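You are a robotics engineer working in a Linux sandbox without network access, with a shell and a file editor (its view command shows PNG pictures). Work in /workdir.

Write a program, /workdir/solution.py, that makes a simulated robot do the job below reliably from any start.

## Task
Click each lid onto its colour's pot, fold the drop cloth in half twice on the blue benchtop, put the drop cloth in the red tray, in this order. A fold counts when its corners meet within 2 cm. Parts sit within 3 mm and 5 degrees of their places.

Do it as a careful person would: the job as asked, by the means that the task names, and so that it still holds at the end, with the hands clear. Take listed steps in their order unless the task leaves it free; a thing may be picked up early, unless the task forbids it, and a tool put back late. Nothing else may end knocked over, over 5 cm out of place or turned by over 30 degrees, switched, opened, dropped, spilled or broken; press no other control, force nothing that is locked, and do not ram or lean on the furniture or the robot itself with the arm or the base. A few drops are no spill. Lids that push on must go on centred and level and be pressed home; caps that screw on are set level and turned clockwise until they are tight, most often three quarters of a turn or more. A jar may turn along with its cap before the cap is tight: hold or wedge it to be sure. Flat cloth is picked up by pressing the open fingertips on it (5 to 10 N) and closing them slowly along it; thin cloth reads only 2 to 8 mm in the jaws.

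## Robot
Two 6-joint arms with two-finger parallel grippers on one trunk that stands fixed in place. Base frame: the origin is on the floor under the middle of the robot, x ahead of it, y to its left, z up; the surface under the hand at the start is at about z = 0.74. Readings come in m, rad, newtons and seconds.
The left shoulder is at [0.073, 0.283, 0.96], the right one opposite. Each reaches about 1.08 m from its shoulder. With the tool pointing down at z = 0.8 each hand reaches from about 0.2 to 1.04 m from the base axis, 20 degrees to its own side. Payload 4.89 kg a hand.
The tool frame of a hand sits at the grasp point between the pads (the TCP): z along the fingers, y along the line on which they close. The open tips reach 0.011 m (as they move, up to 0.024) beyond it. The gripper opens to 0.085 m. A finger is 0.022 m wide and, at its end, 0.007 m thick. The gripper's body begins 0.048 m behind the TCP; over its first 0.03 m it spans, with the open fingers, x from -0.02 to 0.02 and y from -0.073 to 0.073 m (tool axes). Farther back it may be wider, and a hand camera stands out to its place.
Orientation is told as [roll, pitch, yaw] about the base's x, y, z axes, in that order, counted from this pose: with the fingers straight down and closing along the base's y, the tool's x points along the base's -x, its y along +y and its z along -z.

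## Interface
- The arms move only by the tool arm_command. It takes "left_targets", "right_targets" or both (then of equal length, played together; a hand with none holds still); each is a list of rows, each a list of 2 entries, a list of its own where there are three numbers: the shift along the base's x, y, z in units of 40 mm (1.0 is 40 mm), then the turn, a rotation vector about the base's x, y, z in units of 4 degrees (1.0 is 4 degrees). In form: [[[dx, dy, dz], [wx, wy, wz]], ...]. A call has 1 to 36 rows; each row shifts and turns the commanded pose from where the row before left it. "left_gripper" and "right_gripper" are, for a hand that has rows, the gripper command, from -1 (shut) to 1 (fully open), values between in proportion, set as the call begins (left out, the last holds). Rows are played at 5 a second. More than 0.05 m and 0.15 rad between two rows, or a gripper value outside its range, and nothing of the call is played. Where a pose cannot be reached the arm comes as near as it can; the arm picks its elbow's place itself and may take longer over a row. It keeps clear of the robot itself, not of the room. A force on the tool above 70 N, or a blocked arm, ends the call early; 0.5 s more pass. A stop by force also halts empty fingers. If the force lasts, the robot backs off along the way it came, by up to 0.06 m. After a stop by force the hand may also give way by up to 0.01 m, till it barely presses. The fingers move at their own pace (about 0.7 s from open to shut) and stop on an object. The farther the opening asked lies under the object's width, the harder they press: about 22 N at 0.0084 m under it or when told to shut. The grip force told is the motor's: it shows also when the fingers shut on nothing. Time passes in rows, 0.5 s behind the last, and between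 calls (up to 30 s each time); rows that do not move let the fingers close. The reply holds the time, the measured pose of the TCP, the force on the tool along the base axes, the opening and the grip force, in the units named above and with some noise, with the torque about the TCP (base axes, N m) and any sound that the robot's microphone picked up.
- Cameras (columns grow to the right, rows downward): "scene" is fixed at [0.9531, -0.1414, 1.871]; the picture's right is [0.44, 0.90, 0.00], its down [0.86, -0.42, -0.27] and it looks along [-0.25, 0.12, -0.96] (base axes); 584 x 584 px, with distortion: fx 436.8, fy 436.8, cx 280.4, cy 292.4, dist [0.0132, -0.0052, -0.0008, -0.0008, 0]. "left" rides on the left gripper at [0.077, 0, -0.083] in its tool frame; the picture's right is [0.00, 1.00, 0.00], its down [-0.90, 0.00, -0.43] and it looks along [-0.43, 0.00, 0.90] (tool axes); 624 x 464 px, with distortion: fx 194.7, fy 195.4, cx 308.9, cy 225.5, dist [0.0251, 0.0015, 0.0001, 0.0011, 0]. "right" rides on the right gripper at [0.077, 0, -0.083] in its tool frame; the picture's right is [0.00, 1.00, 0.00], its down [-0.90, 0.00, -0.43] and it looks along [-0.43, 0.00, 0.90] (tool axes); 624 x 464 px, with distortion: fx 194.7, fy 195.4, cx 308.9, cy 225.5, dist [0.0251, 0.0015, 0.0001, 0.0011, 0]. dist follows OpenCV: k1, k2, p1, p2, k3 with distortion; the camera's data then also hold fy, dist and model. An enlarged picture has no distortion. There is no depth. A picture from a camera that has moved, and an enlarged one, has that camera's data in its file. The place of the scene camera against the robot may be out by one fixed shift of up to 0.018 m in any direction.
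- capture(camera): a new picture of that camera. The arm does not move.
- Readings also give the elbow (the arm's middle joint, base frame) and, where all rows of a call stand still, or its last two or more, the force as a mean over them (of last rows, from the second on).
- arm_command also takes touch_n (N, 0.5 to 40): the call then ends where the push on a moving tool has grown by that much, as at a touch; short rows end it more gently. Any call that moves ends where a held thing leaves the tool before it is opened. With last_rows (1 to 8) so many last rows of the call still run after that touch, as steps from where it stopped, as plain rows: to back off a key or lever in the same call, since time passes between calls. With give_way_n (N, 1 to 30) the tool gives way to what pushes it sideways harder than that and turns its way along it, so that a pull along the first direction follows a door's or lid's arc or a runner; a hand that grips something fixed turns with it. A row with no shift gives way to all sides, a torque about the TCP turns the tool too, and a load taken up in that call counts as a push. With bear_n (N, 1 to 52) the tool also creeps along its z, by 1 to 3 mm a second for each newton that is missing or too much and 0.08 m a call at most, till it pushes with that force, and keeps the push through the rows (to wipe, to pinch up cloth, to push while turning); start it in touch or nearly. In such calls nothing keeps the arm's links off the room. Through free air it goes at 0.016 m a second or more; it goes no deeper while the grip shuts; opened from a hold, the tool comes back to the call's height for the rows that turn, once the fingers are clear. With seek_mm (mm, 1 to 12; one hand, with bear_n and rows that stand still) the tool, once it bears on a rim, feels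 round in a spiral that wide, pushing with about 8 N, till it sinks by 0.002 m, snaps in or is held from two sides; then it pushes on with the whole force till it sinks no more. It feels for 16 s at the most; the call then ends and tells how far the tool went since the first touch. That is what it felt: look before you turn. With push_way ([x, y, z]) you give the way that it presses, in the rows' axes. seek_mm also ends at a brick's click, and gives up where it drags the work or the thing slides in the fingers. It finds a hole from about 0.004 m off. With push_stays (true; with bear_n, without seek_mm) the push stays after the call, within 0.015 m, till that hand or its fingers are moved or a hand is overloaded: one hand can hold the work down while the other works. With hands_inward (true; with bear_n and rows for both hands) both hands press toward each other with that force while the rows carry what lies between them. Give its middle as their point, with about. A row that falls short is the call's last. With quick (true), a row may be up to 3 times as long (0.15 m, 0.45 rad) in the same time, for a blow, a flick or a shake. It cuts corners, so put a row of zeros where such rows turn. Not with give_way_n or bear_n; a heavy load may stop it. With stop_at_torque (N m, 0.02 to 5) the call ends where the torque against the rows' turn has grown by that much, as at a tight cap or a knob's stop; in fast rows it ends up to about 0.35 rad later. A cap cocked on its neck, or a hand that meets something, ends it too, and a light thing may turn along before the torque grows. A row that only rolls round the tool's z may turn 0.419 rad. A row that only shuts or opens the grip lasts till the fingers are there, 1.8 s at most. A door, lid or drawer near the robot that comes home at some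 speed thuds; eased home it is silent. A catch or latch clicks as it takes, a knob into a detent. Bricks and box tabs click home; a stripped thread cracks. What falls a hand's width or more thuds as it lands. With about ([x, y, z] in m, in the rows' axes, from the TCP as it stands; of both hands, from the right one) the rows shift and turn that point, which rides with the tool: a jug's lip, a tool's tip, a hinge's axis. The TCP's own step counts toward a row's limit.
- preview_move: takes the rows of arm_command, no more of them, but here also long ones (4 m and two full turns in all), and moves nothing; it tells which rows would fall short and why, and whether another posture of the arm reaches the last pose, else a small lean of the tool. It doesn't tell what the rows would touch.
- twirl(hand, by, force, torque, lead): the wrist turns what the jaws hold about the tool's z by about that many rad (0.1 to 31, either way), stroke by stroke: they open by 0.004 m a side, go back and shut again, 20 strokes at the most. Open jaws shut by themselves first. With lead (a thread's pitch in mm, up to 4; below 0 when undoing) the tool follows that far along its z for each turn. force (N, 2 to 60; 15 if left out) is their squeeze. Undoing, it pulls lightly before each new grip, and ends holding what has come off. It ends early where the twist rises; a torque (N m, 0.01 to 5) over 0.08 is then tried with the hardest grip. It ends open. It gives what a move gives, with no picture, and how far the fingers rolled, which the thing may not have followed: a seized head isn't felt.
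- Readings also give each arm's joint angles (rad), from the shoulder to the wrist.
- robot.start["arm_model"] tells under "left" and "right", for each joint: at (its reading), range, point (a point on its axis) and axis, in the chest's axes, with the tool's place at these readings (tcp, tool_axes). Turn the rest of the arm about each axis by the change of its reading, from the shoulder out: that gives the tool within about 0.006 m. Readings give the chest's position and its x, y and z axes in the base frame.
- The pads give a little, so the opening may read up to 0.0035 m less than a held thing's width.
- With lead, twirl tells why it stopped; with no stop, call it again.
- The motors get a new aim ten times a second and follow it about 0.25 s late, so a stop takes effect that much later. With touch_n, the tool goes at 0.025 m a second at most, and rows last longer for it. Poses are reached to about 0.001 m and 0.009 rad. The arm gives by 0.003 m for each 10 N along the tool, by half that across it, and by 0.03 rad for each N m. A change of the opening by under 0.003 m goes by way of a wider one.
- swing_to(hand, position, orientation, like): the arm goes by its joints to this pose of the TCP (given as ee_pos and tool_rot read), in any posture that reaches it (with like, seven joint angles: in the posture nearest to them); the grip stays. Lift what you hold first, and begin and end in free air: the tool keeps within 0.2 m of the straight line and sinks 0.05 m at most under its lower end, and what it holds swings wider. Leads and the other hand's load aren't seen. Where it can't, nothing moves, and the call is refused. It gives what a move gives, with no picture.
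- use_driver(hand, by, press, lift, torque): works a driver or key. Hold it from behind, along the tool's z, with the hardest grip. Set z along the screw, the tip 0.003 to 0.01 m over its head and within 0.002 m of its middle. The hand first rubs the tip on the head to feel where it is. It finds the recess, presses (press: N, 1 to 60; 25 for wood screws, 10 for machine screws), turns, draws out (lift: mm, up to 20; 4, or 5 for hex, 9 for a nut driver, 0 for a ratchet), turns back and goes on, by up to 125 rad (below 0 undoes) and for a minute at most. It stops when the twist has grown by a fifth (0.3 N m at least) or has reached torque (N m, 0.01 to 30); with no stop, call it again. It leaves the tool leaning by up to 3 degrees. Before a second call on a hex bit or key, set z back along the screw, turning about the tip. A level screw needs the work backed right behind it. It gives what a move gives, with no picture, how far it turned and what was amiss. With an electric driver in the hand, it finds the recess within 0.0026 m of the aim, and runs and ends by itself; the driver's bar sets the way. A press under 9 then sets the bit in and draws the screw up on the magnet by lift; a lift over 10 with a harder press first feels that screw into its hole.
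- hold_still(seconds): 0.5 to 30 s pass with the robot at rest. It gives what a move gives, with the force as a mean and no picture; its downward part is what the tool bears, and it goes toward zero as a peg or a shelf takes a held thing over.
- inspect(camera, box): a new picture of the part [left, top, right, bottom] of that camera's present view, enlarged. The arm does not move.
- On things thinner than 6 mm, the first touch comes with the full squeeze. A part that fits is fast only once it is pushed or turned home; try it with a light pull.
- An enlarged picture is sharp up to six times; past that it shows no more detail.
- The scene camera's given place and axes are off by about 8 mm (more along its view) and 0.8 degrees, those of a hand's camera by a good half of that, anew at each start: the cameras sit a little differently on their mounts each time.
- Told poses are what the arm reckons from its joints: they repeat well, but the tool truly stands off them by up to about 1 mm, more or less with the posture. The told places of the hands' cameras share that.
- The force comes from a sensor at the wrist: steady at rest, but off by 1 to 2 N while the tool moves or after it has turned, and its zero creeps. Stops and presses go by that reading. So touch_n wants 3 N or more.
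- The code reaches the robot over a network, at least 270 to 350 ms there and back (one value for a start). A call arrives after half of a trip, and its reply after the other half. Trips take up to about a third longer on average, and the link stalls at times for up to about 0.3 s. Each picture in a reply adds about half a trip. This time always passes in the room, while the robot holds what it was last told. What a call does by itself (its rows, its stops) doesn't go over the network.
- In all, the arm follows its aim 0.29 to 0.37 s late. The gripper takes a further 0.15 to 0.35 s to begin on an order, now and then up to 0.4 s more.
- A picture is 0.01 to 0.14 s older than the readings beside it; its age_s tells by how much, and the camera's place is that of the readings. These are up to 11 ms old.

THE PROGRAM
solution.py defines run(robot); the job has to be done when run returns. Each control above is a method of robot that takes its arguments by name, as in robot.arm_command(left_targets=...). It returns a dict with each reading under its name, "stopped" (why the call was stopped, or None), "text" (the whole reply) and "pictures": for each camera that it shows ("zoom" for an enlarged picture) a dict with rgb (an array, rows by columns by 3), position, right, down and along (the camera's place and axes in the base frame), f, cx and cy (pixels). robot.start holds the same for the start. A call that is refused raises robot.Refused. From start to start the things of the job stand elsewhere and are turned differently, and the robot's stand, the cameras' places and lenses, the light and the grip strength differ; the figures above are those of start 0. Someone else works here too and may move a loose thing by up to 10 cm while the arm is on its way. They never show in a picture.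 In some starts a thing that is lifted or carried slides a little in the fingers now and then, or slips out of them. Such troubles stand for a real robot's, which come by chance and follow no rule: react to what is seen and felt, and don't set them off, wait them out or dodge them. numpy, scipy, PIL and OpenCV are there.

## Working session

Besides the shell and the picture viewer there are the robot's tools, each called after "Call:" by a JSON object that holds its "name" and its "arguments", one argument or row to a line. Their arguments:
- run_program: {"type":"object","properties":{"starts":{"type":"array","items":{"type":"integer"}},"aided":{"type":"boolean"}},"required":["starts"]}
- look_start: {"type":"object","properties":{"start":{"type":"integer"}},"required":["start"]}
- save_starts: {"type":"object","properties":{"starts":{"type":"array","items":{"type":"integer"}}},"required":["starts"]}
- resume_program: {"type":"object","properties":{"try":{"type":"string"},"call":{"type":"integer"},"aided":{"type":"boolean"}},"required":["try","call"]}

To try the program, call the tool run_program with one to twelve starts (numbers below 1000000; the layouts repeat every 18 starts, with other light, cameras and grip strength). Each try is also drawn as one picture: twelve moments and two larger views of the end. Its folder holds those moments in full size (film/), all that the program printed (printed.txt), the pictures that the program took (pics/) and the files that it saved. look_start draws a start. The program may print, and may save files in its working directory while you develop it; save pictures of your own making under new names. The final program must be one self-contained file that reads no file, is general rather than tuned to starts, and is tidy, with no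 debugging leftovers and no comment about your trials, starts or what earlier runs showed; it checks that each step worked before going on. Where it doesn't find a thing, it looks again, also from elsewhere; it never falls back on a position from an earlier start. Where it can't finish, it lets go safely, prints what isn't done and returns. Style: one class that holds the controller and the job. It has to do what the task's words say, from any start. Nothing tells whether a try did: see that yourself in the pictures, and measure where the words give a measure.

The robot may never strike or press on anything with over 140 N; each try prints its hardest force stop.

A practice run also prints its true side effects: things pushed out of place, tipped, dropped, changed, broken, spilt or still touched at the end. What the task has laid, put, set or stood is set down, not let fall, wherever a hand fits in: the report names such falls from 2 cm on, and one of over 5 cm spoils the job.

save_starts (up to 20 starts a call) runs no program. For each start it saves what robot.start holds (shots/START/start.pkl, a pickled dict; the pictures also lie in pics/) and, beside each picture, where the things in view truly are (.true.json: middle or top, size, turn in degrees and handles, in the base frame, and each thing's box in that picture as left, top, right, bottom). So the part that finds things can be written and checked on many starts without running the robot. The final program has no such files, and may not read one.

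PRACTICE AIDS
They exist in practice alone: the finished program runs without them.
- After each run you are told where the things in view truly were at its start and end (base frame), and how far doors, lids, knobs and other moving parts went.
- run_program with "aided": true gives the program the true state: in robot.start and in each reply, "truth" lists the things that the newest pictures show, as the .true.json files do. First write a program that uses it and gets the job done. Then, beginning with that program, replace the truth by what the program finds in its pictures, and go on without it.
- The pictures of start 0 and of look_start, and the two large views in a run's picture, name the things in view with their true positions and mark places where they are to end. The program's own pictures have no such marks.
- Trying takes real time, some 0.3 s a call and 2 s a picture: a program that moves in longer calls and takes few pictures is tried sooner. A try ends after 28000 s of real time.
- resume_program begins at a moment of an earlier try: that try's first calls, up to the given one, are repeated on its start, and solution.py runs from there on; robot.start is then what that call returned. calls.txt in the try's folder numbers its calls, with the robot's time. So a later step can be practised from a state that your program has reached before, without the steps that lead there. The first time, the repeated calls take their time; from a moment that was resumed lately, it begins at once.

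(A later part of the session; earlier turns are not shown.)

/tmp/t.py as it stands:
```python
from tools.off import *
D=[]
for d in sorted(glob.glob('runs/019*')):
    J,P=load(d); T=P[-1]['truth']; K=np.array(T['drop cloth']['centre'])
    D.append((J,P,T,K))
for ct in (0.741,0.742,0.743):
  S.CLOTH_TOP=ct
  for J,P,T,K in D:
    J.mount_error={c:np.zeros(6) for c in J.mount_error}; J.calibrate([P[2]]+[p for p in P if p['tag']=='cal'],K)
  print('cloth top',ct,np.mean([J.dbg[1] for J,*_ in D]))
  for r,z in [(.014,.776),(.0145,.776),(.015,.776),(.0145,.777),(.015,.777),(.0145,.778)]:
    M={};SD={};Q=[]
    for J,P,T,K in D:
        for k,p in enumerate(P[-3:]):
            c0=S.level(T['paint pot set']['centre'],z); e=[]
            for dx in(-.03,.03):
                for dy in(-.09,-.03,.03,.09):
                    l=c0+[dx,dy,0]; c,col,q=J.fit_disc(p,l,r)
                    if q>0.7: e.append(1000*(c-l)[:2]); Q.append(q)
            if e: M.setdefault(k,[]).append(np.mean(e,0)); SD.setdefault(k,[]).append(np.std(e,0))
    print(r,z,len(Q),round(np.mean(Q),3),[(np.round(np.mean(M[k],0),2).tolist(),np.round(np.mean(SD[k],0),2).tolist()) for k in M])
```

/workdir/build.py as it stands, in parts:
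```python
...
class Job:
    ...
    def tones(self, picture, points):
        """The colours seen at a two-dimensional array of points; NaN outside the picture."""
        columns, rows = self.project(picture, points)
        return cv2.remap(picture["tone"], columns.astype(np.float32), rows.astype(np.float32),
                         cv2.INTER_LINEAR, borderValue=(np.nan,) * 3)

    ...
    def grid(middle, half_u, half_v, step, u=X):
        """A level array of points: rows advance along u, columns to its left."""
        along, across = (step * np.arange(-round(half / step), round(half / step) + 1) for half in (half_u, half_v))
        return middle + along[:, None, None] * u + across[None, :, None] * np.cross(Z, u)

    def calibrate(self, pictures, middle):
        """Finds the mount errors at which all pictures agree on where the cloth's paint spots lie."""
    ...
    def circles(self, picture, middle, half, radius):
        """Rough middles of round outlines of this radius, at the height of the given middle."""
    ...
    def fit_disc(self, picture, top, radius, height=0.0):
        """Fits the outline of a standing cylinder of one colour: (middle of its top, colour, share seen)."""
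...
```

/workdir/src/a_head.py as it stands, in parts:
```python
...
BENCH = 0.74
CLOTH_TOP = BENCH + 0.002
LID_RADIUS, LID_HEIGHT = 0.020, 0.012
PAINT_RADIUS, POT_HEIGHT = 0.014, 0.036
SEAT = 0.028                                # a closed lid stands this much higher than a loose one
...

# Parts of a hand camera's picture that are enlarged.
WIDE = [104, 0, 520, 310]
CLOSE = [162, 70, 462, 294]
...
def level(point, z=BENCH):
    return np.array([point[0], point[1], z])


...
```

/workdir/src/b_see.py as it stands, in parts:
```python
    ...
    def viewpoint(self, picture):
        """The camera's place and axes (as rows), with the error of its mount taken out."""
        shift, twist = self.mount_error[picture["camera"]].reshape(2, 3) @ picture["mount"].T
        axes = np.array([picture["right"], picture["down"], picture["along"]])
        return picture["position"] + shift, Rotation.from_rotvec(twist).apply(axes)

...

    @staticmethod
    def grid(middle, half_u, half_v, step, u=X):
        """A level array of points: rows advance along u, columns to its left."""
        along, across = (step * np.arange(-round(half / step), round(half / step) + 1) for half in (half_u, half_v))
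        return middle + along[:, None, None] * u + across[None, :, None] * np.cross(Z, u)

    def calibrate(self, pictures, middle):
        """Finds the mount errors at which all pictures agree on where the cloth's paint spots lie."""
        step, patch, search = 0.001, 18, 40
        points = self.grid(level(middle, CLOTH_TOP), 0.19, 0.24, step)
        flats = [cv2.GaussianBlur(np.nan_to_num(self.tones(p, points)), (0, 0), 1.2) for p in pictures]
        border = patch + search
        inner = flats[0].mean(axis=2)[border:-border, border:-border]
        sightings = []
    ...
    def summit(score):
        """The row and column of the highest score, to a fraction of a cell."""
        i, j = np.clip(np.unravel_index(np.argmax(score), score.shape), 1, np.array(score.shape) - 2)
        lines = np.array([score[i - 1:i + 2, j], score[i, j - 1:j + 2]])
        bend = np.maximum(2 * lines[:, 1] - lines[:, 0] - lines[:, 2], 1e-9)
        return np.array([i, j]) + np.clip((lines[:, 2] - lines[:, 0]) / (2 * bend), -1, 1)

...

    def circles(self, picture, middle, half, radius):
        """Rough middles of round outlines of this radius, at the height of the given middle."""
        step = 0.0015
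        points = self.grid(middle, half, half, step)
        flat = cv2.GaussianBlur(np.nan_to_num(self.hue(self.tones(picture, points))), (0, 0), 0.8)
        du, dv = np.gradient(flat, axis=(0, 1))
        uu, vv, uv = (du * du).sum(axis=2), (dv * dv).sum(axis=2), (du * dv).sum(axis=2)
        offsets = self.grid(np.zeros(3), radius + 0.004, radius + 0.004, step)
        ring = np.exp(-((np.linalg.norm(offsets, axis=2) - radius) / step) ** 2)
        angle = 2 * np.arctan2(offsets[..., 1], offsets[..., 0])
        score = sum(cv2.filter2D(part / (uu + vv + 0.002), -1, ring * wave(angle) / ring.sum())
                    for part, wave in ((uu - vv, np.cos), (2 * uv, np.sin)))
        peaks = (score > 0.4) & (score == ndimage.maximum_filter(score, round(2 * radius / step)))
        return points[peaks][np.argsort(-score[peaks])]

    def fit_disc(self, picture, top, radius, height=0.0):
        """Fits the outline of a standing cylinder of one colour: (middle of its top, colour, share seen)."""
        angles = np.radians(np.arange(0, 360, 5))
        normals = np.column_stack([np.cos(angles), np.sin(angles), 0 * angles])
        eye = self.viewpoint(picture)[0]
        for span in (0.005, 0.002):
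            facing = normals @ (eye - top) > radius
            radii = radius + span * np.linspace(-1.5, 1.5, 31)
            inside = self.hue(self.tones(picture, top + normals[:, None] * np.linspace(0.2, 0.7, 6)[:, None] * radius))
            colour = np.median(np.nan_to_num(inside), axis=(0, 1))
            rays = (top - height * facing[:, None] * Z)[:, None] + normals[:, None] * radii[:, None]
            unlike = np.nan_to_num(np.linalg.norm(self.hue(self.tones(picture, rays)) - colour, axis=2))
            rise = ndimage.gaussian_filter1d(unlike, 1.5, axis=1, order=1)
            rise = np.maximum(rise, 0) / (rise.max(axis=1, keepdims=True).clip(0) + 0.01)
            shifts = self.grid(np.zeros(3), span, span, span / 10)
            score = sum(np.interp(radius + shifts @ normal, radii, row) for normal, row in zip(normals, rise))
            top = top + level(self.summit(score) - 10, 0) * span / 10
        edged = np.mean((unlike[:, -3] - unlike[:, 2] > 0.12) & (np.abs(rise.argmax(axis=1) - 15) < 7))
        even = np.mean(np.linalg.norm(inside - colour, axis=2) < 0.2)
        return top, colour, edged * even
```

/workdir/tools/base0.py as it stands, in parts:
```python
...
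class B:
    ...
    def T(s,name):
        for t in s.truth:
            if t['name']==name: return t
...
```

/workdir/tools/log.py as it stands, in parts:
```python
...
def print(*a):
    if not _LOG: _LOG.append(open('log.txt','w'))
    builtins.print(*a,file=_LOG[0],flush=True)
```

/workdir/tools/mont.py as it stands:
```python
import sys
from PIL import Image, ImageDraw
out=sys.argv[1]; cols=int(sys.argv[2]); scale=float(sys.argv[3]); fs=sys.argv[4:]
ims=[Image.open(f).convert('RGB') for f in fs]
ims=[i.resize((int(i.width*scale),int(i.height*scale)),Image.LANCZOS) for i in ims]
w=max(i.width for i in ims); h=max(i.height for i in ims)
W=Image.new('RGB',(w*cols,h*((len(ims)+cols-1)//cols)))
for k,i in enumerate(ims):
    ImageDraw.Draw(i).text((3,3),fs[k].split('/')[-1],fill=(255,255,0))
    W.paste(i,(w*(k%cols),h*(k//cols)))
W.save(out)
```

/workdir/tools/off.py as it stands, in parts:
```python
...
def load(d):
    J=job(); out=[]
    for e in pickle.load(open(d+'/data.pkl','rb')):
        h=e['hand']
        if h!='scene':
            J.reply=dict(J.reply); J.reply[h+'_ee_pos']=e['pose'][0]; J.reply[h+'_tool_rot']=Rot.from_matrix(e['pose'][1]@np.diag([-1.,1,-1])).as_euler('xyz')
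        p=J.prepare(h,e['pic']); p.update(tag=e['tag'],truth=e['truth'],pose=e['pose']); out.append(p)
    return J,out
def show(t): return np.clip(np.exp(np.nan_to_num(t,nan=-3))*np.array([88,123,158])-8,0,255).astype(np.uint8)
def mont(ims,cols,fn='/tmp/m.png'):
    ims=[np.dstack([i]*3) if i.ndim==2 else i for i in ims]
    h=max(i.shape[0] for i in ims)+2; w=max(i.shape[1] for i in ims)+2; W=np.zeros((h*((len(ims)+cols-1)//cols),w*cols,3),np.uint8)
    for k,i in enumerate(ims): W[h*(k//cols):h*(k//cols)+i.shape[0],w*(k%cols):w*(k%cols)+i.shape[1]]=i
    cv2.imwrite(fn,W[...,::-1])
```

```bash
cd /workdir; sed -i 's/for ct in (0.741,0.742,0.743)/for ct in (0.7415,0.742)/; s/for r,z in \[.*\]:/for r,z in [(.013,.776),(.0135,.776),(.013,.7765),(.0135,.7765),(.013,.777),(.0135,.777)]:/' /tmp/t.py; ./py /tmp/t.py
```

```text
cloth top 0.7415 0.27625
0.013 0.776 127 0.976 [([-0.09, -0.14], [0.62, 0.45]), ([0.27, 0.31], [0.76, 0.87]), ([0.03, -0.23], [0.55, 0.96])]
0.0135 0.776 130 0.965 [([0.02, -0.11], [0.58, 0.46]), ([0.42, 0.19], [0.71, 0.73]), ([0.3, -0.07], [0.47, 0.64])]
0.013 0.7765 128 0.976 [([-0.26, -0.13], [0.65, 0.42]), ([-0.32, 0.01], [0.75, 0.74]), ([-0.3, 0.03], [0.52, 0.62])]
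0.0135 0.7765 130 0.964 [([-0.19, -0.09], [0.59, 0.43]), ([-0.21, -0.1], [0.67, 0.64]), ([-0.09, -0.09], [0.44, 0.53])]
0.013 0.777 130 0.972 [([-0.47, -0.18], [0.63, 0.43]), ([-0.93, -0.29], [0.74, 0.69]), ([-0.65, -0.16], [0.49, 0.67])]
0.0135 0.777 129 0.965 [([-0.4, -0.1], [0.62, 0.46]), ([-0.76, -0.28], [0.65, 0.52]), ([-0.49, -0.1], [0.44, 0.5])]
cloth top 0.742 0.27875
0.013 0.776 125 0.97 [([0.12, -0.1], [0.64, 0.53]), ([0.82, 0.6], [0.85, 1.06]), ([0.27, 0.19], [0.46, 1.02])]
0.0135 0.776 130 0.966 [([0.23, -0.1], [0.58, 0.52]), ([0.97, 0.5], [0.73, 0.82]), ([0.63, -0.02], [0.5, 0.78])]
0.013 0.7765 127 0.975 [([-0.09, -0.13], [0.63, 0.46]), ([0.17, 0.34], [0.76, 0.88]), ([-0.07, -0.05], [0.48, 0.86])]
0.0135 0.7765 130 0.965 [([0.01, -0.1], [0.58, 0.46]), ([0.35, 0.2], [0.71, 0.72]), ([0.24, -0.04], [0.47, 0.64])]
0.013 0.777 129 0.975 [([-0.26, -0.12], [0.64, 0.42]), ([-0.39, 0.01], [0.75, 0.74]), ([-0.36, -0.06], [0.49, 0.83])]
0.0135 0.777 130 0.964 [([-0.2, -0.08], [0.6, 0.43]), ([-0.28, -0.09], [0.68, 0.64]), ([-0.14, -0.06], [0.45, 0.54])]
```

```bash
cd /workdir; sed -i 's/CLOTH_TOP = BENCH + 0.002/CLOTH_TOP = BENCH + 0.0015/; s/PAINT_RADIUS, POT_HEIGHT = 0.014, 0.036/PAINT_RADIUS, POT_HEIGHT = 0.0133, 0.0363/' src/a_head.py; cat > /tmp/t.py <<'E'
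from tools.off import *
import time
for d in sorted(glob.glob('runs/019*')):
    J,P=load(d); T=P[-1]['truth']; K=np.array(T['drop cloth']['centre'])
    J.calibrate([P[2]]+[p for p in P if p['tag']=='cal'],K)
    bx,by,_=T['blue benchtop']['top']; t=time.time()
    L={n[:-8]:np.array(v['centre']) for n,v in T.items() if n.endswith('lid')}
    Q={n:np.array([bx-.07+dx,by+.335+dy,0]) for dx,row in((-0.03,['green','yellow','orange','red']),(0.03,['black','pink','purple','blue'])) for dy,n in zip((-0.09,-0.03,0.03,0.09),row)}
    cols=[{},{}]
    for k,(G,z,r,h) in enumerate(((L,.752,.02,.012),(Q,.7763,.0133,0))):
        good={};bad=[]
        for p,dy in zip(P[1:4],(-.42,0,.42)):
            for c in J.circles(p,np.array([bx-.12,by+dy,z]),.26,r):
                c,col,q=J.fit_disc(p,c,r,h); n=min(G,key=lambda n:np.linalg.norm((G[n]-c)[:2])); e=np.linalg.norm((G[n]-c)[:2])
                if e<0.012:
                    if q>good.get(n,(0,))[0]: good[n]=(q,e); cols[k][n]=col
                else: bad.append((round(float(q),2),int(1000*min(np.linalg.norm((x-c)[:2]) for x in Q.values()))))
        print(d[-3:],len(good),'q',np.round(sorted(g[0] for g in good.values()),2)[:3],'err',round(1000*max(g[1] for g in good.values()),1),'bad',sorted(bad)[::-1][:8],len(bad))
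    N=[n for n in cols[0] if n in cols[1]]; D=np.array([[np.linalg.norm(cols[0][a]-cols[1][b]) for b in N] for a in N]); O=D+9*np.eye(len(N)); i,j=np.unravel_index(O.argmin(),O.shape)
    print('    same',np.diag(D).max().round(2),'other',O.min().round(2),N[i],N[j],round(time.time()-t,1))
print({n:c.round(2).tolist() for n,c in cols[0].items()})
E
./py /tmp/t.py
```

```text
201 8 q [0.51 0.72 0.75] err 3.4 bad [(0.44, 5), (0.36, 5), (0.35, 7), (0.32, 5), (0.29, 7), (0.29, 5), (0.24, 419), (0.24, 6)] 14
201 8 q [0.94 1.   1.  ] err 2.5 bad [(0.69, 446), (0.64, 231), (0.62, 446), (0.52, 388), (0.51, 441), (0.51, 260), (0.51, 216), (0.5, 420)] 26
    same 1.11 other 0.48 red pink 0.3
202 8 q [0.47 0.62 0.64] err 6.6 bad [(0.38, 0), (0.35, 0), (0.31, 3), (0.29, 3), (0.28, 0), (0.27, 237), (0.26, 1), (0.25, 1)] 14
202 8 q [0.78 0.9  0.99] err 5.2 bad [(0.58, 415), (0.53, 416), (0.52, 208), (0.5, 359), (0.49, 234), (0.49, 189), (0.48, 414), (0.46, 147)] 22
    same 1.13 other 0.27 red pink 0.3
205 8 q [0.49 0.54 0.54] err 11.6 bad [(0.41, 8), (0.39, 6), (0.34, 14), (0.32, 5), (0.29, 5), (0.29, 5), (0.25, 5), (0.24, 11)] 15
205 8 q [0.93 1.   1.  ] err 5.9 bad [(0.63, 423), (0.62, 235), (0.57, 423), (0.53, 439), (0.52, 200), (0.51, 377), (0.49, 254), (0.48, 400)] 17
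    same 1.18 other 0.41 purple pink 0.3
206 8 q [0.64 0.69 0.82] err 8.3 bad [(0.44, 6), (0.38, 9), (0.36, 8), (0.34, 9), (0.32, 6), (0.32, 6), (0.31, 457), (0.31, 6)] 14
206 8 q [0.87 0.96 1.  ] err 5.6 bad [(0.65, 434), (0.64, 256), (0.57, 391), (0.5, 273), (0.49, 457), (0.49, 457), (0.48, 412), (0.47, 235)] 23
    same 0.94 other 0.53 purple pink 0.3
208 8 q [0.72 0.85 0.89] err 3.9 bad [(0.45, 6), (0.43, 6), (0.42, 7), (0.41, 6), (0.41, 5), (0.38, 6), (0.38, 6), (0.31, 234)] 14
208 8 q [0.85 0.99 1.  ] err 3.3 bad [(0.64, 204), (0.62, 406), (0.56, 352), (0.55, 406), (0.53, 203), (0.5, 410), (0.48, 381), (0.47, 226)] 22
    same 0.58 other 0.52 purple pink 0.3
209 8 q [0.53 0.61 0.62] err 8.4 bad [(0.34, 7), (0.33, 5), (0.33, 5), (0.33, 4), (0.31, 3), (0.3, 3), (0.29, 7), (0.27, 245)] 15
209 8 q [0.97 0.99 1.  ] err 5.0 bad [(0.64, 418), (0.64, 417), (0.6, 214), (0.52, 385), (0.52, 363), (0.51, 392), (0.48, 422), (0.47, 238)] 19
    same 1.35 other 0.45 purple pink 0.3
211 8 q [0.46 0.46 0.56] err 10.0 bad [(0.41, 1), (0.38, 1), (0.38, 1), (0.37, 0), (0.35, 0), (0.33, 1), (0.33, 0), (0.32, 1)] 14
211 8 q [0.96 0.99 1.  ] err 7.3 bad [(0.58, 434), (0.57, 434), (0.56, 247), (0.53, 388), (0.51, 449), (0.51, 449), (0.49, 405), (0.47, 412)] 23
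    same 1.33 other 0.53 purple pink 0.3
215 8 q [0.69 0.69 0.78] err 6.4 bad [(0.4, 4), (0.34, 6), (0.34, 4), (0.33, 235), (0.31, 5), (0.3, 6), (0.29, 411), (0.27, 5)] 15
215 8 q [0.99 0.99 1.  ] err 4.7 bad [(0.63, 195), (0.55, 430), (0.54, 408), (0.53, 363), (0.52, 430), (0.51, 225), (0.51, 194), (0.49, 231)] 20
    same 0.93 other 0.51 purple pink 0.3
{'pink': [0.6000000238418579, -0.23000000417232513, -0.15000000596046448], 'orange': [0.9599999785423279, 0.029999999329447746, -1.1399999856948853], 'yellow': [0.8199999928474426, 0.4000000059604645, -1.1399999856948853], 'red': [0.949999988079071, -0.5099999904632568, -0.7799999713897705], 'green': [-0.11999999731779099, 0.3799999952316284, -0.550000011920929], 'purple': [0.23999999463558197, -0.4699999988079071, 0.10000000149011612], 'black': [-0.019999999552965164, -0.27000001072883606, -0.4099999964237213], 'blue': [-0.28999999165534973, -0.15000000596046448, 0.27000001072883606]}
```

```bash
cd /workdir; cat > /tmp/t2.py <<'E'
from tools.off import *
ims=[]
for d in ('runs/019_start205','runs/019_start211'):
    J,P=load(d); T=P[-1]['truth']; K=np.array(T['drop cloth']['centre'])
    J.calibrate([P[2]]+[p for p in P if p['tag']=='cal'],K)
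    bx,by,_=T['blue benchtop']['top']; p=P[3]; m=np.array([bx-.17,by+.38,.752]); st=0.0006
    g=J.grid(m,.2,.24,st); im=show(J.tones(p,g)).copy()
    for c in J.circles(p,m,.26,.02):
        c2,col,q=J.fit_disc(p,c,.02,.012)
        if q>0.4:
            a=(c2-g[0,0])/st; cv2.circle(im,(int(a[1]),int(a[0])),int(.02/st),(255,255,255),1); cv2.putText(im,'%.2f'%q,(int(a[1])-15,int(a[0])),0,0.4,(255,255,255))
    ims.append(im)
mont(ims,2)
E
./py /tmp/t2.py
```

```text
(no output)
```

View /tmp/m.png

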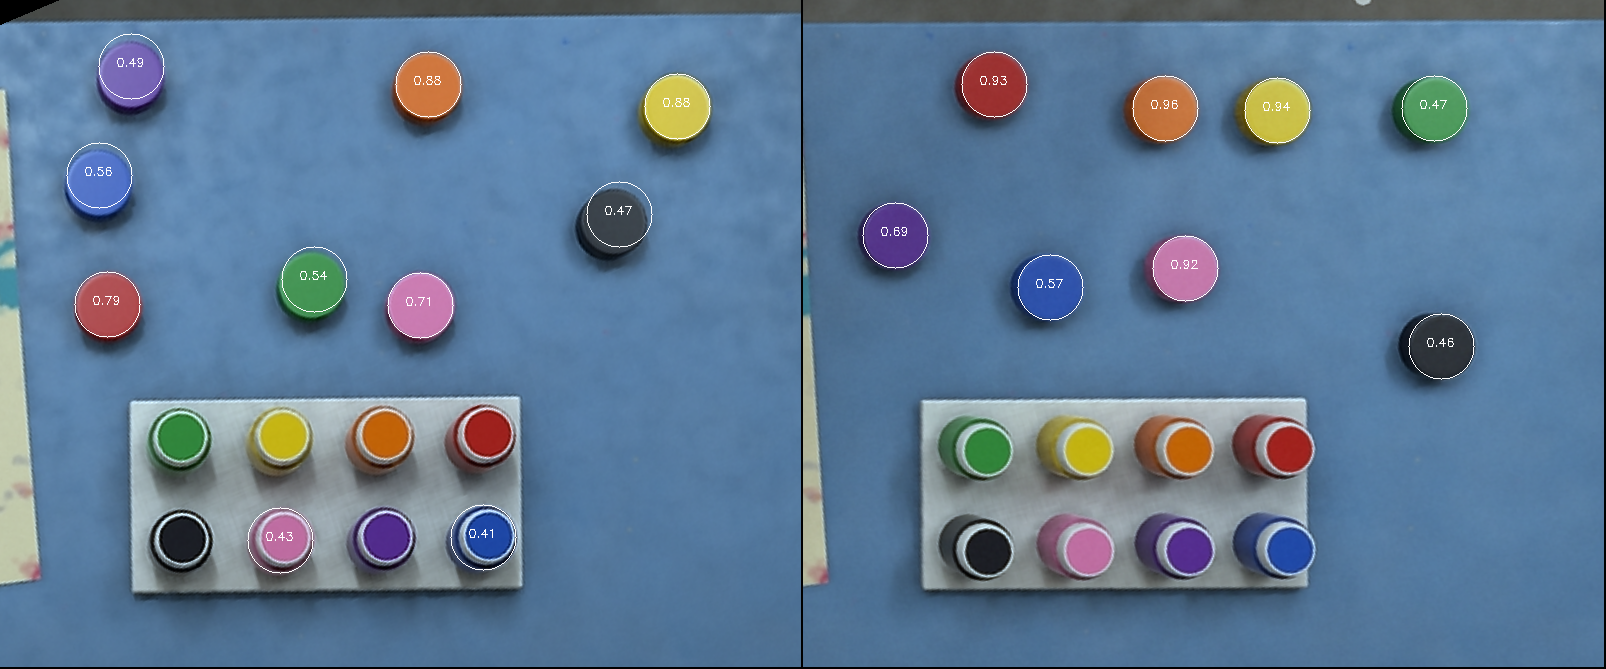

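```bash
cd /workdir; python3 - <<'E'
s=open('src/b_see.py').read()
old=s[s.index("    def fit_disc"):]
new='''    def fit_disc(self, picture, top, radius, height=0.0):
        """Fits the outline of a standing cylinder of one colour: (middle of its top, colour, share seen)."""
        angles = np.radians(np.arange(0, 360, 5))
        normals = np.column_stack([np.cos(angles), np.sin(angles), 0 * angles])
        eye = self.viewpoint(picture)[0]
        for span in (0.005, 0.0025):
            inside = np.nan_to_num(self.tones(picture, top + normals[:, None] * np.linspace(0.2, 0.75, 6)[:, None] * radius))
            tone = np.median(inside, axis=(0, 1))
            facing = normals @ (eye - top) > radius
            radii = radius + span * np.linspace(-1.5, 1.5, 31)
            rays = (top - height * facing[:, None] * Z)[:, None] + normals[:, None] * radii[:, None]
            change = np.nan_to_num(self.unshaded(self.tones(picture, rays) - tone))
            outside = change[np.arange(len(rays)), 18 + np.linalg.norm(change[:, 18:], axis=2).argmax(axis=1)]
            beyond = np.clip(np.einsum("nrc,nc->nr", change, outside) / ((outside ** 2).sum(axis=1)[:, None] + 0.01), 0, 1)
            rise = ndimage.gaussian_filter1d(beyond, 1.5, axis=1, order=1).clip(0)
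            shifts = self.grid(np.zeros(3), span, span, span / 10)
            score = sum(np.interp(radius + shifts @ normal, radii, row) for normal, row in zip(normals, rise))
            top = top + level(self.summit(score) - 10, 0) * span / 10
        edged = np.mean(beyond[:, 15:24].max(axis=1) - beyond[:, :8].max(axis=1) > 0.5)
        even = np.mean(np.linalg.norm(self.unshaded(inside - tone), axis=2) < 0.15)
        return top, self.hue(tone), edged * even

'''
s=s.replace(old,new)
old=s[s.index("    @staticmethod\n    def hue"):s.index("    def circles")]
new='''    @staticmethod
    def unshaded(tone):
        """A colour with its brightness played down, so that shade counts for little."""
        return tone - 0.8 * tone.mean(axis=-1, keepdims=True)

    @staticmethod
    def hue(tone):
        """A unit vector for a strong colour and about zero for black, whatever the sheen on it."""
        colour = np.exp(tone) * BENCH_COLOUR
        chroma = colour - colour.mean()
        return chroma / max(np.linalg.norm(chroma), 40)

'''
s=s.replace(old,new).replace("self.hue(self.tones(picture, points))","self.unshaded(self.tones(picture, points))")
open('src/b_see.py','w').write(s)
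s=open('src/a_head.py').read()
s=s.replace("\n# Parts of a hand","BENCH_COLOUR = np.array([92, 122, 156])     # in white light\n\n# Parts of a hand")
open('src/a_head.py','w').write(s)
E
./py /tmp/t.py | sed -E 's/([0-9]\.[0-9]{2})[0-9]+/\1/g'
```

```text
201 8 q [0.6  0.93 0.97] err 3.7 bad [(0.38, 6), (0.32, 5), (0.27, 255), (0.25, 5), (0.22, 214), (0.22, 5), (0.15, 10), (0.15, 9)] 13
201 8 q [0.92 0.94 0.99] err 2.5 bad [(0.72, 446), (0.7, 446), (0.68, 231), (0.62, 388), (0.58, 238), (0.56, 420), (0.55, 420), (0.55, 260)] 26
    same 0.11 other 0.34 orange red 0.3
202 8 q [0.64 0.86 0.97] err 5.7 bad [(0.28, 237), (0.23, 193), (0.13, 3), (0.13, 3), (0.13, 3), (0.13, 2), (0.12, 2), (0.12, 1)] 14
202 8 q [0.69 0.92 0.96] err 5.2 bad [(0.71, 208), (0.68, 415), (0.67, 416), (0.58, 359), (0.53, 221), (0.52, 234), (0.51, 389), (0.51, 368)] 20
    same 0.11 other 0.34 orange red 0.3
205 8 q [0.56 0.6  0.75] err 7.9 bad [(0.24, 266), (0.21, 208), (0.17, 4), (0.15, 6), (0.15, 6), (0.15, 2), (0.11, 452), (0.1, 6)] 15
205 8 q [0.96 0.96 1.  ] err 5.8 bad [(0.72, 423), (0.7, 422), (0.69, 235), (0.6, 391), (0.6, 377), (0.55, 254), (0.55, 200), (0.53, 400)] 17
    same 0.15 other 0.34 orange red 0.3
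206 8 q [0.96 1.   1.  ] err 8.7 bad [(0.33, 275), (0.28, 6), (0.26, 213), (0.14, 6), (0.13, 7), (0.13, 4), (0.12, 9), (0.12, 8)] 14
206 8 q [0.81 0.98 1.  ] err 5.6 bad [(0.7, 434), (0.7, 434), (0.69, 256), (0.6, 273), (0.58, 391), (0.56, 278), (0.54, 412), (0.53, 175)] 23
    same 0.08 other 0.37 orange red 0.3
208 8 q [0.82 0.99 1.  ] err 4.2 bad [(0.34, 234), (0.34, 6), (0.32, 7), (0.28, 6), (0.21, 191), (0.14, 4), (0.13, 7), (0.13, 6)] 14
208 8 q [0.95 1.   1.  ] err 3.3 bad [(0.72, 406), (0.7, 406), (0.67, 204), (0.6, 186), (0.57, 352), (0.54, 381), (0.53, 227), (0.53, 222)] 22
    same 0.04 other 0.4 orange red 0.3
209 8 q [0.74 0.89 1.  ] err 6.4 bad [(0.29, 246), (0.24, 197), (0.14, 9), (0.14, 7), (0.14, 7), (0.14, 7), (0.14, 5), (0.13, 8)] 14
209 8 q [0.91 0.92 1.  ] err 5.1 bad [(0.71, 417), (0.71, 417), (0.69, 214), (0.61, 146), (0.59, 363), (0.58, 238), (0.56, 392), (0.56, 232)] 19
    same 0.11 other 0.37 orange red 0.3
211 8 q [0.54 0.89 1.  ] err 9.7 bad [(0.3, 0), (0.29, 267), (0.27, 0), (0.26, 0), (0.22, 213), (0.14, 1), (0.14, 1), (0.14, 1)] 15
211 8 q [0.94 0.97 0.99] err 7.3 bad [(0.7, 434), (0.69, 247), (0.68, 434), (0.59, 388), (0.56, 264), (0.54, 403), (0.53, 412), (0.52, 212)] 24
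    same 0.12 other 0.34 orange red 0.3
215 8 q [0.99 1.   1.  ] err 6.7 bad [(0.37, 235), (0.26, 199), (0.14, 4), (0.14, 4), (0.13, 9), (0.13, 5), (0.13, 2), (0.13, 2)] 15
215 8 q [0.92 1.   1.  ] err 4.7 bad [(0.7, 430), (0.69, 430), (0.69, 195), (0.62, 363), (0.56, 400), (0.55, 231), (0.55, 196), (0.53, 362)] 20
    same 0.08 other 0.37 orange red 0.3
{'pink': [0.69, -0.72, 0.03], 'orange': [0.75, -0.1, -0.65], 'yellow': [0.52, 0.29, -0.81], 'red': [0.82, -0.4, -0.41], 'green': [-0.46, 0.81, -0.35], 'purple': [-0.08, -0.66, 0.74], 'blue': [-0.58, -0.21, 0.79], 'black': [-0.08, -0.04, 0.12]}
```

```bash
cd /workdir; cat > /tmp/t3.py <<'E'
from tools.off import *
D=[]
for d in sorted(glob.glob('runs/019*')):
    J,P=load(d); T=P[-1]['truth']; K=np.array(T['drop cloth']['centre'])
    J.calibrate([P[2]]+[p for p in P if p['tag']=='cal'],K); D.append((J,P,T))
for w in (0.5,0.6,0.7,0.8,0.9):
    S.Job.unshaded=staticmethod(lambda t,w=w:t-w*t.mean(-1,keepdims=True))
    Q={};H=[];HQ={}
    for J,P,T in D:
        bx,by,_=T['blue benchtop']['top']; L={n[:-8]:np.array(v['centre']) for n,v in T.items() if n.endswith('lid')}; good={}
        for p,dy in zip(P[2:4],(0,.42)):
            for c in J.circles(p,np.array([bx-.12,by+dy,.752]),.26,.02):
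                c,col,q=J.fit_disc(p,c,.02,.012); n=min(L,key=lambda n:np.linalg.norm((L[n]-c)[:2])); e=np.linalg.norm((L[n]-c)[:2])
                n=n if e<.013 else 'bad'; good[n]=max(good.get(n,0),q)
        for n in list(L)+['bad']: Q.setdefault(n,[]).append(good.get(n,0))
        for p in P:
            if p['tag'].startswith('lid'):
                l=L[p['tag'][4:]]+[0,0,.006]; c=J.circles(p,l+[.007,-.007,0],.04,.02)[0]; c,col,q=J.fit_disc(p,c,0.02,0.012); H.append(1000*(c-l)[:2]); HQ.setdefault(p['tag'],[]).append(q)
    print(w,{n:round(float(min(q) if n!='bad' else max(q)),2) for n,q in Q.items()},np.mean(H,0).round(2),np.std(H,0).round(2),np.abs(H).max().round(1),{n:round(float(min(q)),2) for n,q in HQ.items()})
E
./py /tmp/t3.py
```

```text
0.5 {'red': 0.9, 'orange': 0.96, 'yellow': 0.88, 'green': 0.62, 'blue': 0.57, 'purple': 0.53, 'pink': 0.68, 'black': 0.79, 'bad': 0.37} [-0.01 -0.2 ] [0.68 0.7 ] 2.1 {'lid blue': 0.99, 'lid red': 0.9, 'lid black': 0.95}
0.6 {'red': 1.0, 'orange': 1.0, 'yellow': 0.93, 'green': 0.62, 'blue': 0.6, 'purple': 0.56, 'pink': 0.72, 'black': 0.81, 'bad': 0.37} [ 0.   -0.21] [0.68 0.7 ] 2.1 {'lid blue': 0.99, 'lid red': 0.92, 'lid black': 0.96}
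0.7 {'red': 1.0, 'orange': 1.0, 'yellow': 0.96, 'green': 0.74, 'blue': 0.57, 'purple': 0.62, 'pink': 0.86, 'black': 0.79, 'bad': 0.37} [-0.01 -0.22] [0.67 0.68] 2.0 {'lid blue': 1.0, 'lid red': 0.94, 'lid black': 0.9}
0.8 {'red': 1.0, 'orange': 1.0, 'yellow': 0.96, 'green': 0.86, 'blue': 0.75, 'purple': 0.56, 'pink': 1.0, 'black': 0.54, 'bad': 0.38} [-0.02 -0.25] [0.68 0.67] 2.0 {'lid blue': 1.0, 'lid red': 0.94, 'lid black': 0.61}
0.9 {'red': 1.0, 'orange': 1.0, 'yellow': 0.94, 'green': 0.89, 'blue': 0.81, 'purple': 0.97, 'pink': 1.0, 'black': 0.35, 'bad': 0.41} [-0.05 -0.34] [0.69 0.66] 2.1 {'lid blue': 1.0, 'lid red': 0.94, 'lid black': 0.57}
```

```bash
cd /workdir; sed -i 's/tone - 0.8 \* tone.mean/tone - 0.7 * tone.mean/' src/b_see.py; ls runs/016_start8/pics/*.png runs/016_start0/pics/*.png | xargs -n1 basename | tr '\n' ' '; python3 tools/mont.py /tmp/m.png 3 1.0 $(ls runs/016_start8/pics/*right.png | sed -n '2,7p')
```

```text
000_left.png 000_right.png 000_scene.png 014_right.png 021_right.png 029_right.png 036_right.png 045_right.png 050_right.png 059_right.png 064_right.png 073_right.png 081_right.png 086_right.png 000_left.png 000_right.png 000_scene.png 013_right.png 020_right.png 028_right.png 035_right.png 044_right.png 049_right.png 058_right.png 063_right.png 072_right.png 081_right.png 085_right.png 
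```

View /tmp/m.png

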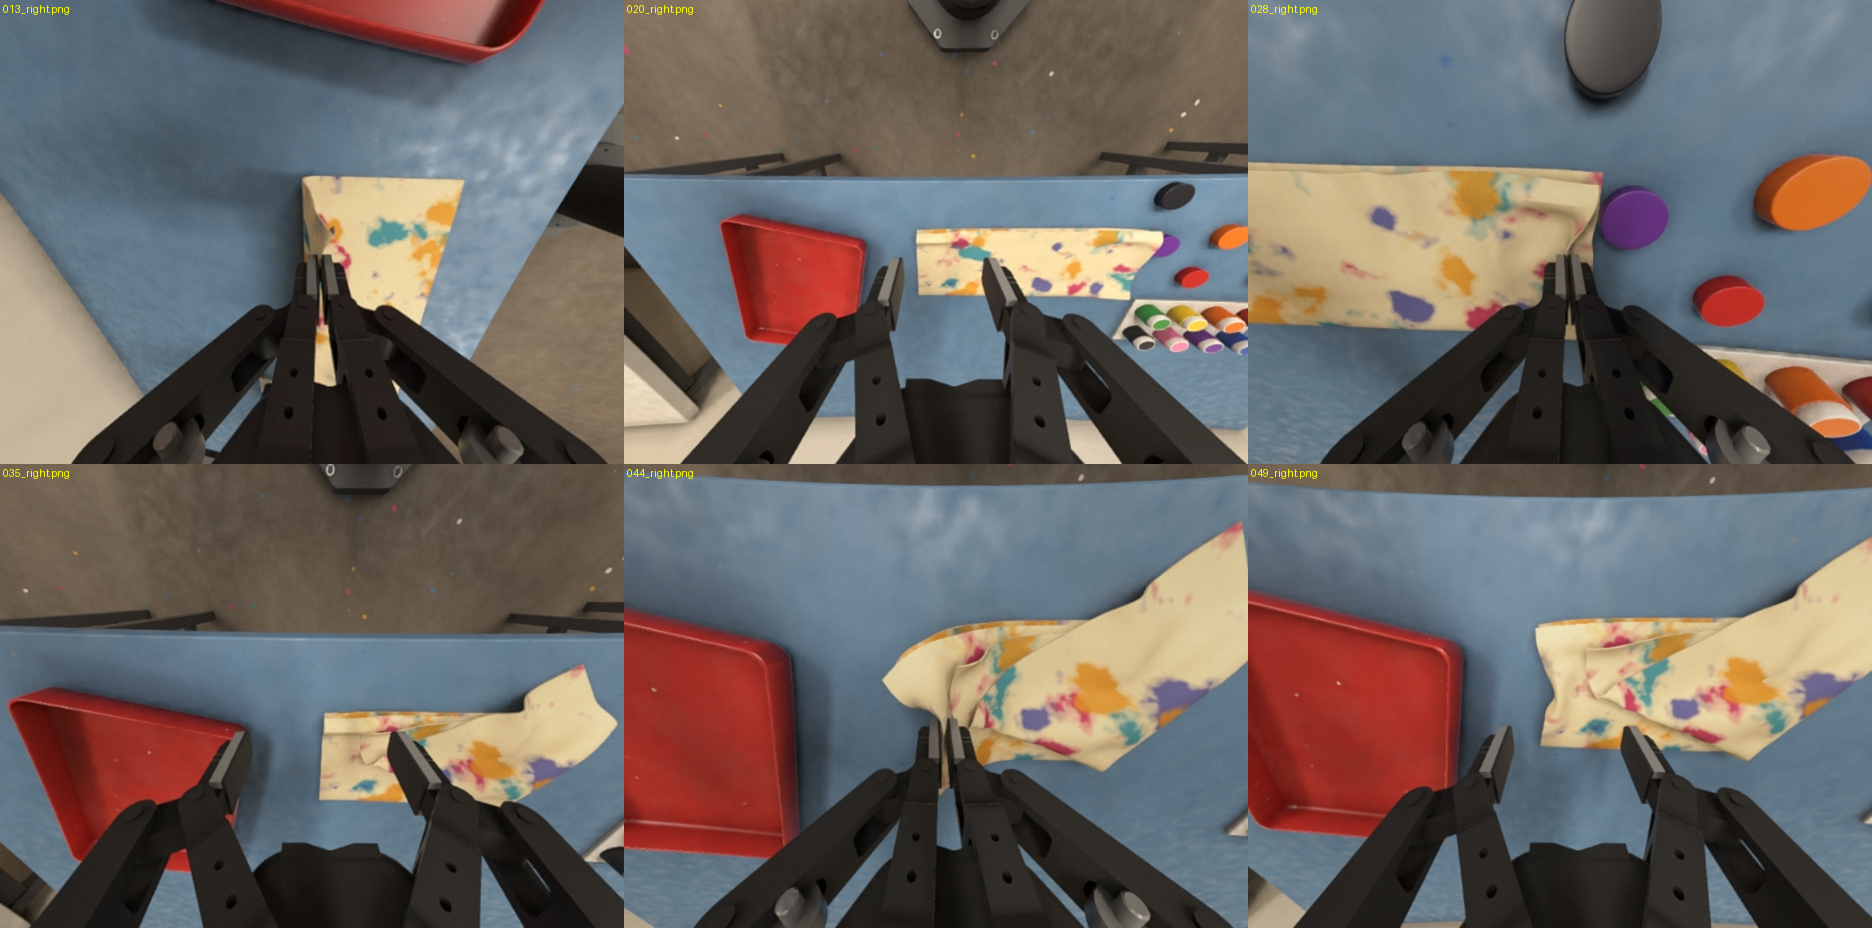

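```bash
cd /workdir; grep REL3 runs/017*/log.txt runs/016_start{0,1,19,91,16}/log.txt | cut -c1-150; ls runs/017_start1/pics/*.png | xargs -n1 basename | tr '\n' ' '
```

```text
runs/017_start1/log.txt:REL3 [0.055, 0.045, 0.01, 6, 14, 0] 0.0036 [[-47, -59], [-33, -3], [-14, 32], [5, 35]]
runs/017_start1/log.txt:REL3 [0.04, 0.045, 0.01, 6, 10, 0] 0.0068 [[-15, -1], [-19, 13], [-14, 16], [-1, 43]]
runs/017_start1/log.txt:REL3 [0.055, 0.045, 0.01, 6, 20, 0] 0.0044 [[-31, -6], [-25, 14], [-17, 16], [14, 37]]
runs/017_start1/log.txt:REL3 [0.055, 0.045, 0.01, 5, 10, 10] 0.0117 [[-28, -13], [-30, -5], [-18, 13], [0, 33]]
runs/017_start1/log.txt:REL3 [0.055, 0.045, 0.01, 10, 14, 0] 0.0036 [[-35, -59], [-17, -40], [-22, -4], [-3, 24]]
runs/017_start16/log.txt:REL3 [0.055, 0.045, 0.01, 10, 14, 0] 0.0027 [[-30, -59], [-25, -58], [-6, 17], [-1, 22]]
runs/017_start16/log.txt:REL3 [0.04, 0.045, 0.01, 8, 16, 0] 0.0027 [[-32, -56], [-7, 0], [-8, 17], [0, 28]]
runs/017_start16/log.txt:REL3 [0.055, 0.045, 0.01, 6, 14, 0] 0.0032 [[-39, -57], [-17, 2], [-23, 16], [2, 39]]
runs/017_start16/log.txt:REL3 [0.04, 0.045, 0.01, 6, 10, 0] 0.0323 [[-11, -59], [-11, -57], [-8, -41], [11, 29]]
runs/017_start16/log.txt:REL3 [0.055, 0.045, 0.01, 6, 20, 0] 0.0092 [[1, -7], [0, -5], [-14, 45], [7, 54]]
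runs/017_start19/log.txt:REL3 [0.055, 0.045, 0.01, 5, 10, 10] 0.0032 [[-5, 2], [-5, 4], [-8, 14], [1, 22]]
runs/017_start19/log.txt:REL3 [0.055, 0.045, 0.01, 10, 14, 0] 0.0029 [[-30, -59], [-16, -2], [-10, 24], [1, 29]]
runs/017_start19/log.txt:REL3 [0.04, 0.045, 0.01, 8, 16, 0] 0.0032 [[-31, -60], [-10, -10], [-17, 15], [-1, 31]]
runs/017_start19/log.txt:REL3 [0.055, 0.045, 0.01, 6, 14, 0] 0.0064 [[-41, -58], [-13, 1], [-12, 13], [-18, 19]]
runs/017_start19/log.txt:REL3 [0.04, 0.045, 0.01, 6, 10, 0] 0.008 [[-41, -58], [-12, 0], [-7, 3], [-12, 8]]
runs/017_start34/log.txt:REL3 [0.04, 0.045, 0.01, 8, 16, 0] 0.0032 [[-12, 3], [-4, 18], [-14, 25], [1, 33]]
runs/017_start34/log.txt:REL3 [0.055, 0.045, 0.01, 6, 14, 0] 0.0035 [[-14, 9], [-14, 13], [-15, 29], [-7, 35]]
runs/017_start34/log.txt:REL3 [0.04, 0.045, 0.01, 6, 10, 0] 0.0032 [[-38, -52], [-8, 13], [-3, 32], [14, 35]]
runs/017_start34/log.txt:REL3 [0.055, 0.045, 0.01, 6, 20, 0] 0.0061 [[-1, 20], [4, 31], [-2, 40], [7, 46]]
runs/017_start34/log.txt:REL3 [0.055, 0.045, 0.01, 5, 10, 10] 0.007 [[1, 26], [10, 38], [30, 13], [30, 0]]
runs/017_start37/log.txt:REL3 [0.04, 0.045, 0.01, 6, 10, 0] 0.0035 [[-45, -57], [-22, 4], [0, 31], [4, 32]]
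runs/017_start37/log.txt:REL3 [0.055, 0.045, 0.01, 6, 20, 0] 0.0052 [[-24, 4], [-27, 9], [-1, 39], [8, 43]]
runs/017_start37/log.txt:REL3 [0.055, 0.045, 0.01, 5, 10, 10] 0.0052 [[-20, 4], [-23, 11], [-11, 37], [-5, 43]]
runs/017_start37/log.txt:REL3 [0.055, 0.045, 0.01, 10, 14, 0] 0.0032 [[-26, -59], [-15, -5], [-13, 16], [-14, 18]]
runs/017_start37/log.txt:REL3 [0.04, 0.045, 0.01, 8, 16, 0] 0.0049 [[-20, -59], [-25, -56], [-6, -5], [-9, 18]]
runs/017_start55/log.txt:REL3 [0.055, 0.045, 0.01, 6, 20, 0] 0.0059 [[-17, 8], [-28, 23], [6, 44], [24, 39]]
runs/017_start55/log.txt:REL3 [0.055, 0.045, 0.01, 5, 10, 10] 0.0037 [[-8, 9], [-11, 12], [4, 25], [14, 29]]
runs/017_start55/log.txt:REL3 [0.055, 0.045, 0.01, 10, 14, 0] 0.0028 [[-36, -57], [-13, 9], [2, 31], [10, 34]]
runs/017_start55/log.txt:REL3 [0.04, 0.045, 0.01, 8, 16, 0] 0.0028 [[-36, -55], [-26, -15], [-14, 0], [11, 27]]
runs/017_start55/log.txt:REL3 [0.055, 0.045, 0.01, 6, 14, 0] 0.0031 [[-38, -56], [-19, -2], [-16, 27], [0, 37]]
runs/016_start0/log.txt:REL3 [0.07, 0.045, 0.01, 4, 7] [[-67, -32, -59], [-71, -28, -58], [-36, -27, 16], [-52, 21, 20]]
runs/016_start0/log.txt:REL3 [0.07, 0.045, 0.01, 4, 7] [[-70, -29, -60], [-73, -24, -59], [-46, -9, 16], [-69, 41, -26]]
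runs/016_start0/log.txt:REL3 [0.07, 0.045, 0.01, 4, 7] [[-70, -26, -59], [-73, -22, -58], [-43, -2, 29], [-72, 38, -12]]
runs/016_start1/log.txt:REL3 [0.06, 0.04, 0.01, 6, 10] [[-64, -45, -59], [-35, -33, -11], [-56, -13, 27], [-56, 4, 32]]
runs/016_start1/log.txt:REL3 [0.06, 0.04, 0.01, 6, 10] [[-70, -40, -60], [-40, -32, -8], [-53, -6, 32], [-53, 1, 32]]
runs/016_start1/log.txt:REL3 [0.06, 0.04, 0.01, 6, 10] [[-69, -38, -59], [-38, -32, -11], [-49, -8, 30], [-48, 1, 32]]
runs/016_start19/log.txt:REL3 [0.05, 0.045, 0.01, 8, 10] [[-45, -17, -3], [-43, -19, 0], [-46, -13, 23], [-44, -7, 28]]
runs/016_start19/log.txt:REL3 [0.05, 0.045, 0.01, 8, 10] [[-61, -34, -59], [-48, -15, 7], [-54, -8, 29], [-51, -2, 34]]
runs/016_start19/log.txt:REL3 [0.05, 0.045, 0.01, 8, 10] [[-62, -31, -59], [-37, -19, -4], [-48, -5, 29], [-44, -2, 35]]
runs/016_start91/log.txt:REL3 [0.04, 0.045, 0.01, 6, 14] [[-31, -2, 7], [-24, -12, 18], [-25, -5, 31], [-28, 3, 37]]
runs/016_start91/log.txt:REL3 [0.04, 0.045, 0.01, 6, 14] [[-34, -13, -2], [-34, -15, 8], [-31, -11, 14], [-29, 2, 39]]
runs/016_start91/log.txt:REL3 [0.04, 0.045, 0.01, 6, 14] [[-39, -6, -1], [-38, -12, 7], [-36, -8, 11], [-33, 3, 42]]
runs/016_start16/log.txt:REL3 [0.06, 0.05, 0.01, 6, 10] [[-66, -41, -59], [-49, -27, -7], [-56, -14, 28], [-60, -3, 30]]
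runs/016_start16/log.txt:REL3 [0.06, 0.05, 0.01, 6, 10] [[-71, -35, -59], [-51, -24, -9], [-56, -7, 29], [-58, 1, 32]]
runs/016_start16/log.txt:REL3 [0.06, 0.05, 0.01, 6, 10] [[-65, -44, -58], [-48, -17, 16], [-47, -3, 39], [-51, 4, 38]]
000_left.png 000_right.png 000_scene.png 014_right.png 021_right.png 029_right.png 036_right.png 045_right.png 050_right.png 059_right.png 064_right.png 073_right.png 077_right.png 088_right.png 093_right.png 101_right.png 109_right.png 114_right.png 
```

```bash
cd /workdir; cat > /tmp/t2.py <<'E'
from tools.off import *
ims=[]
for s in (1,37,55):
    fs=sorted(glob.glob(f'runs/017_start{s}/pics/*right.png'))
    for f in fs[5:14:2]: ims.append(cv2.imread(f)[60:360,170:520,::-1])
mont(ims,5)
E
./py /tmp/t2.py
```

```text
(no output)
```

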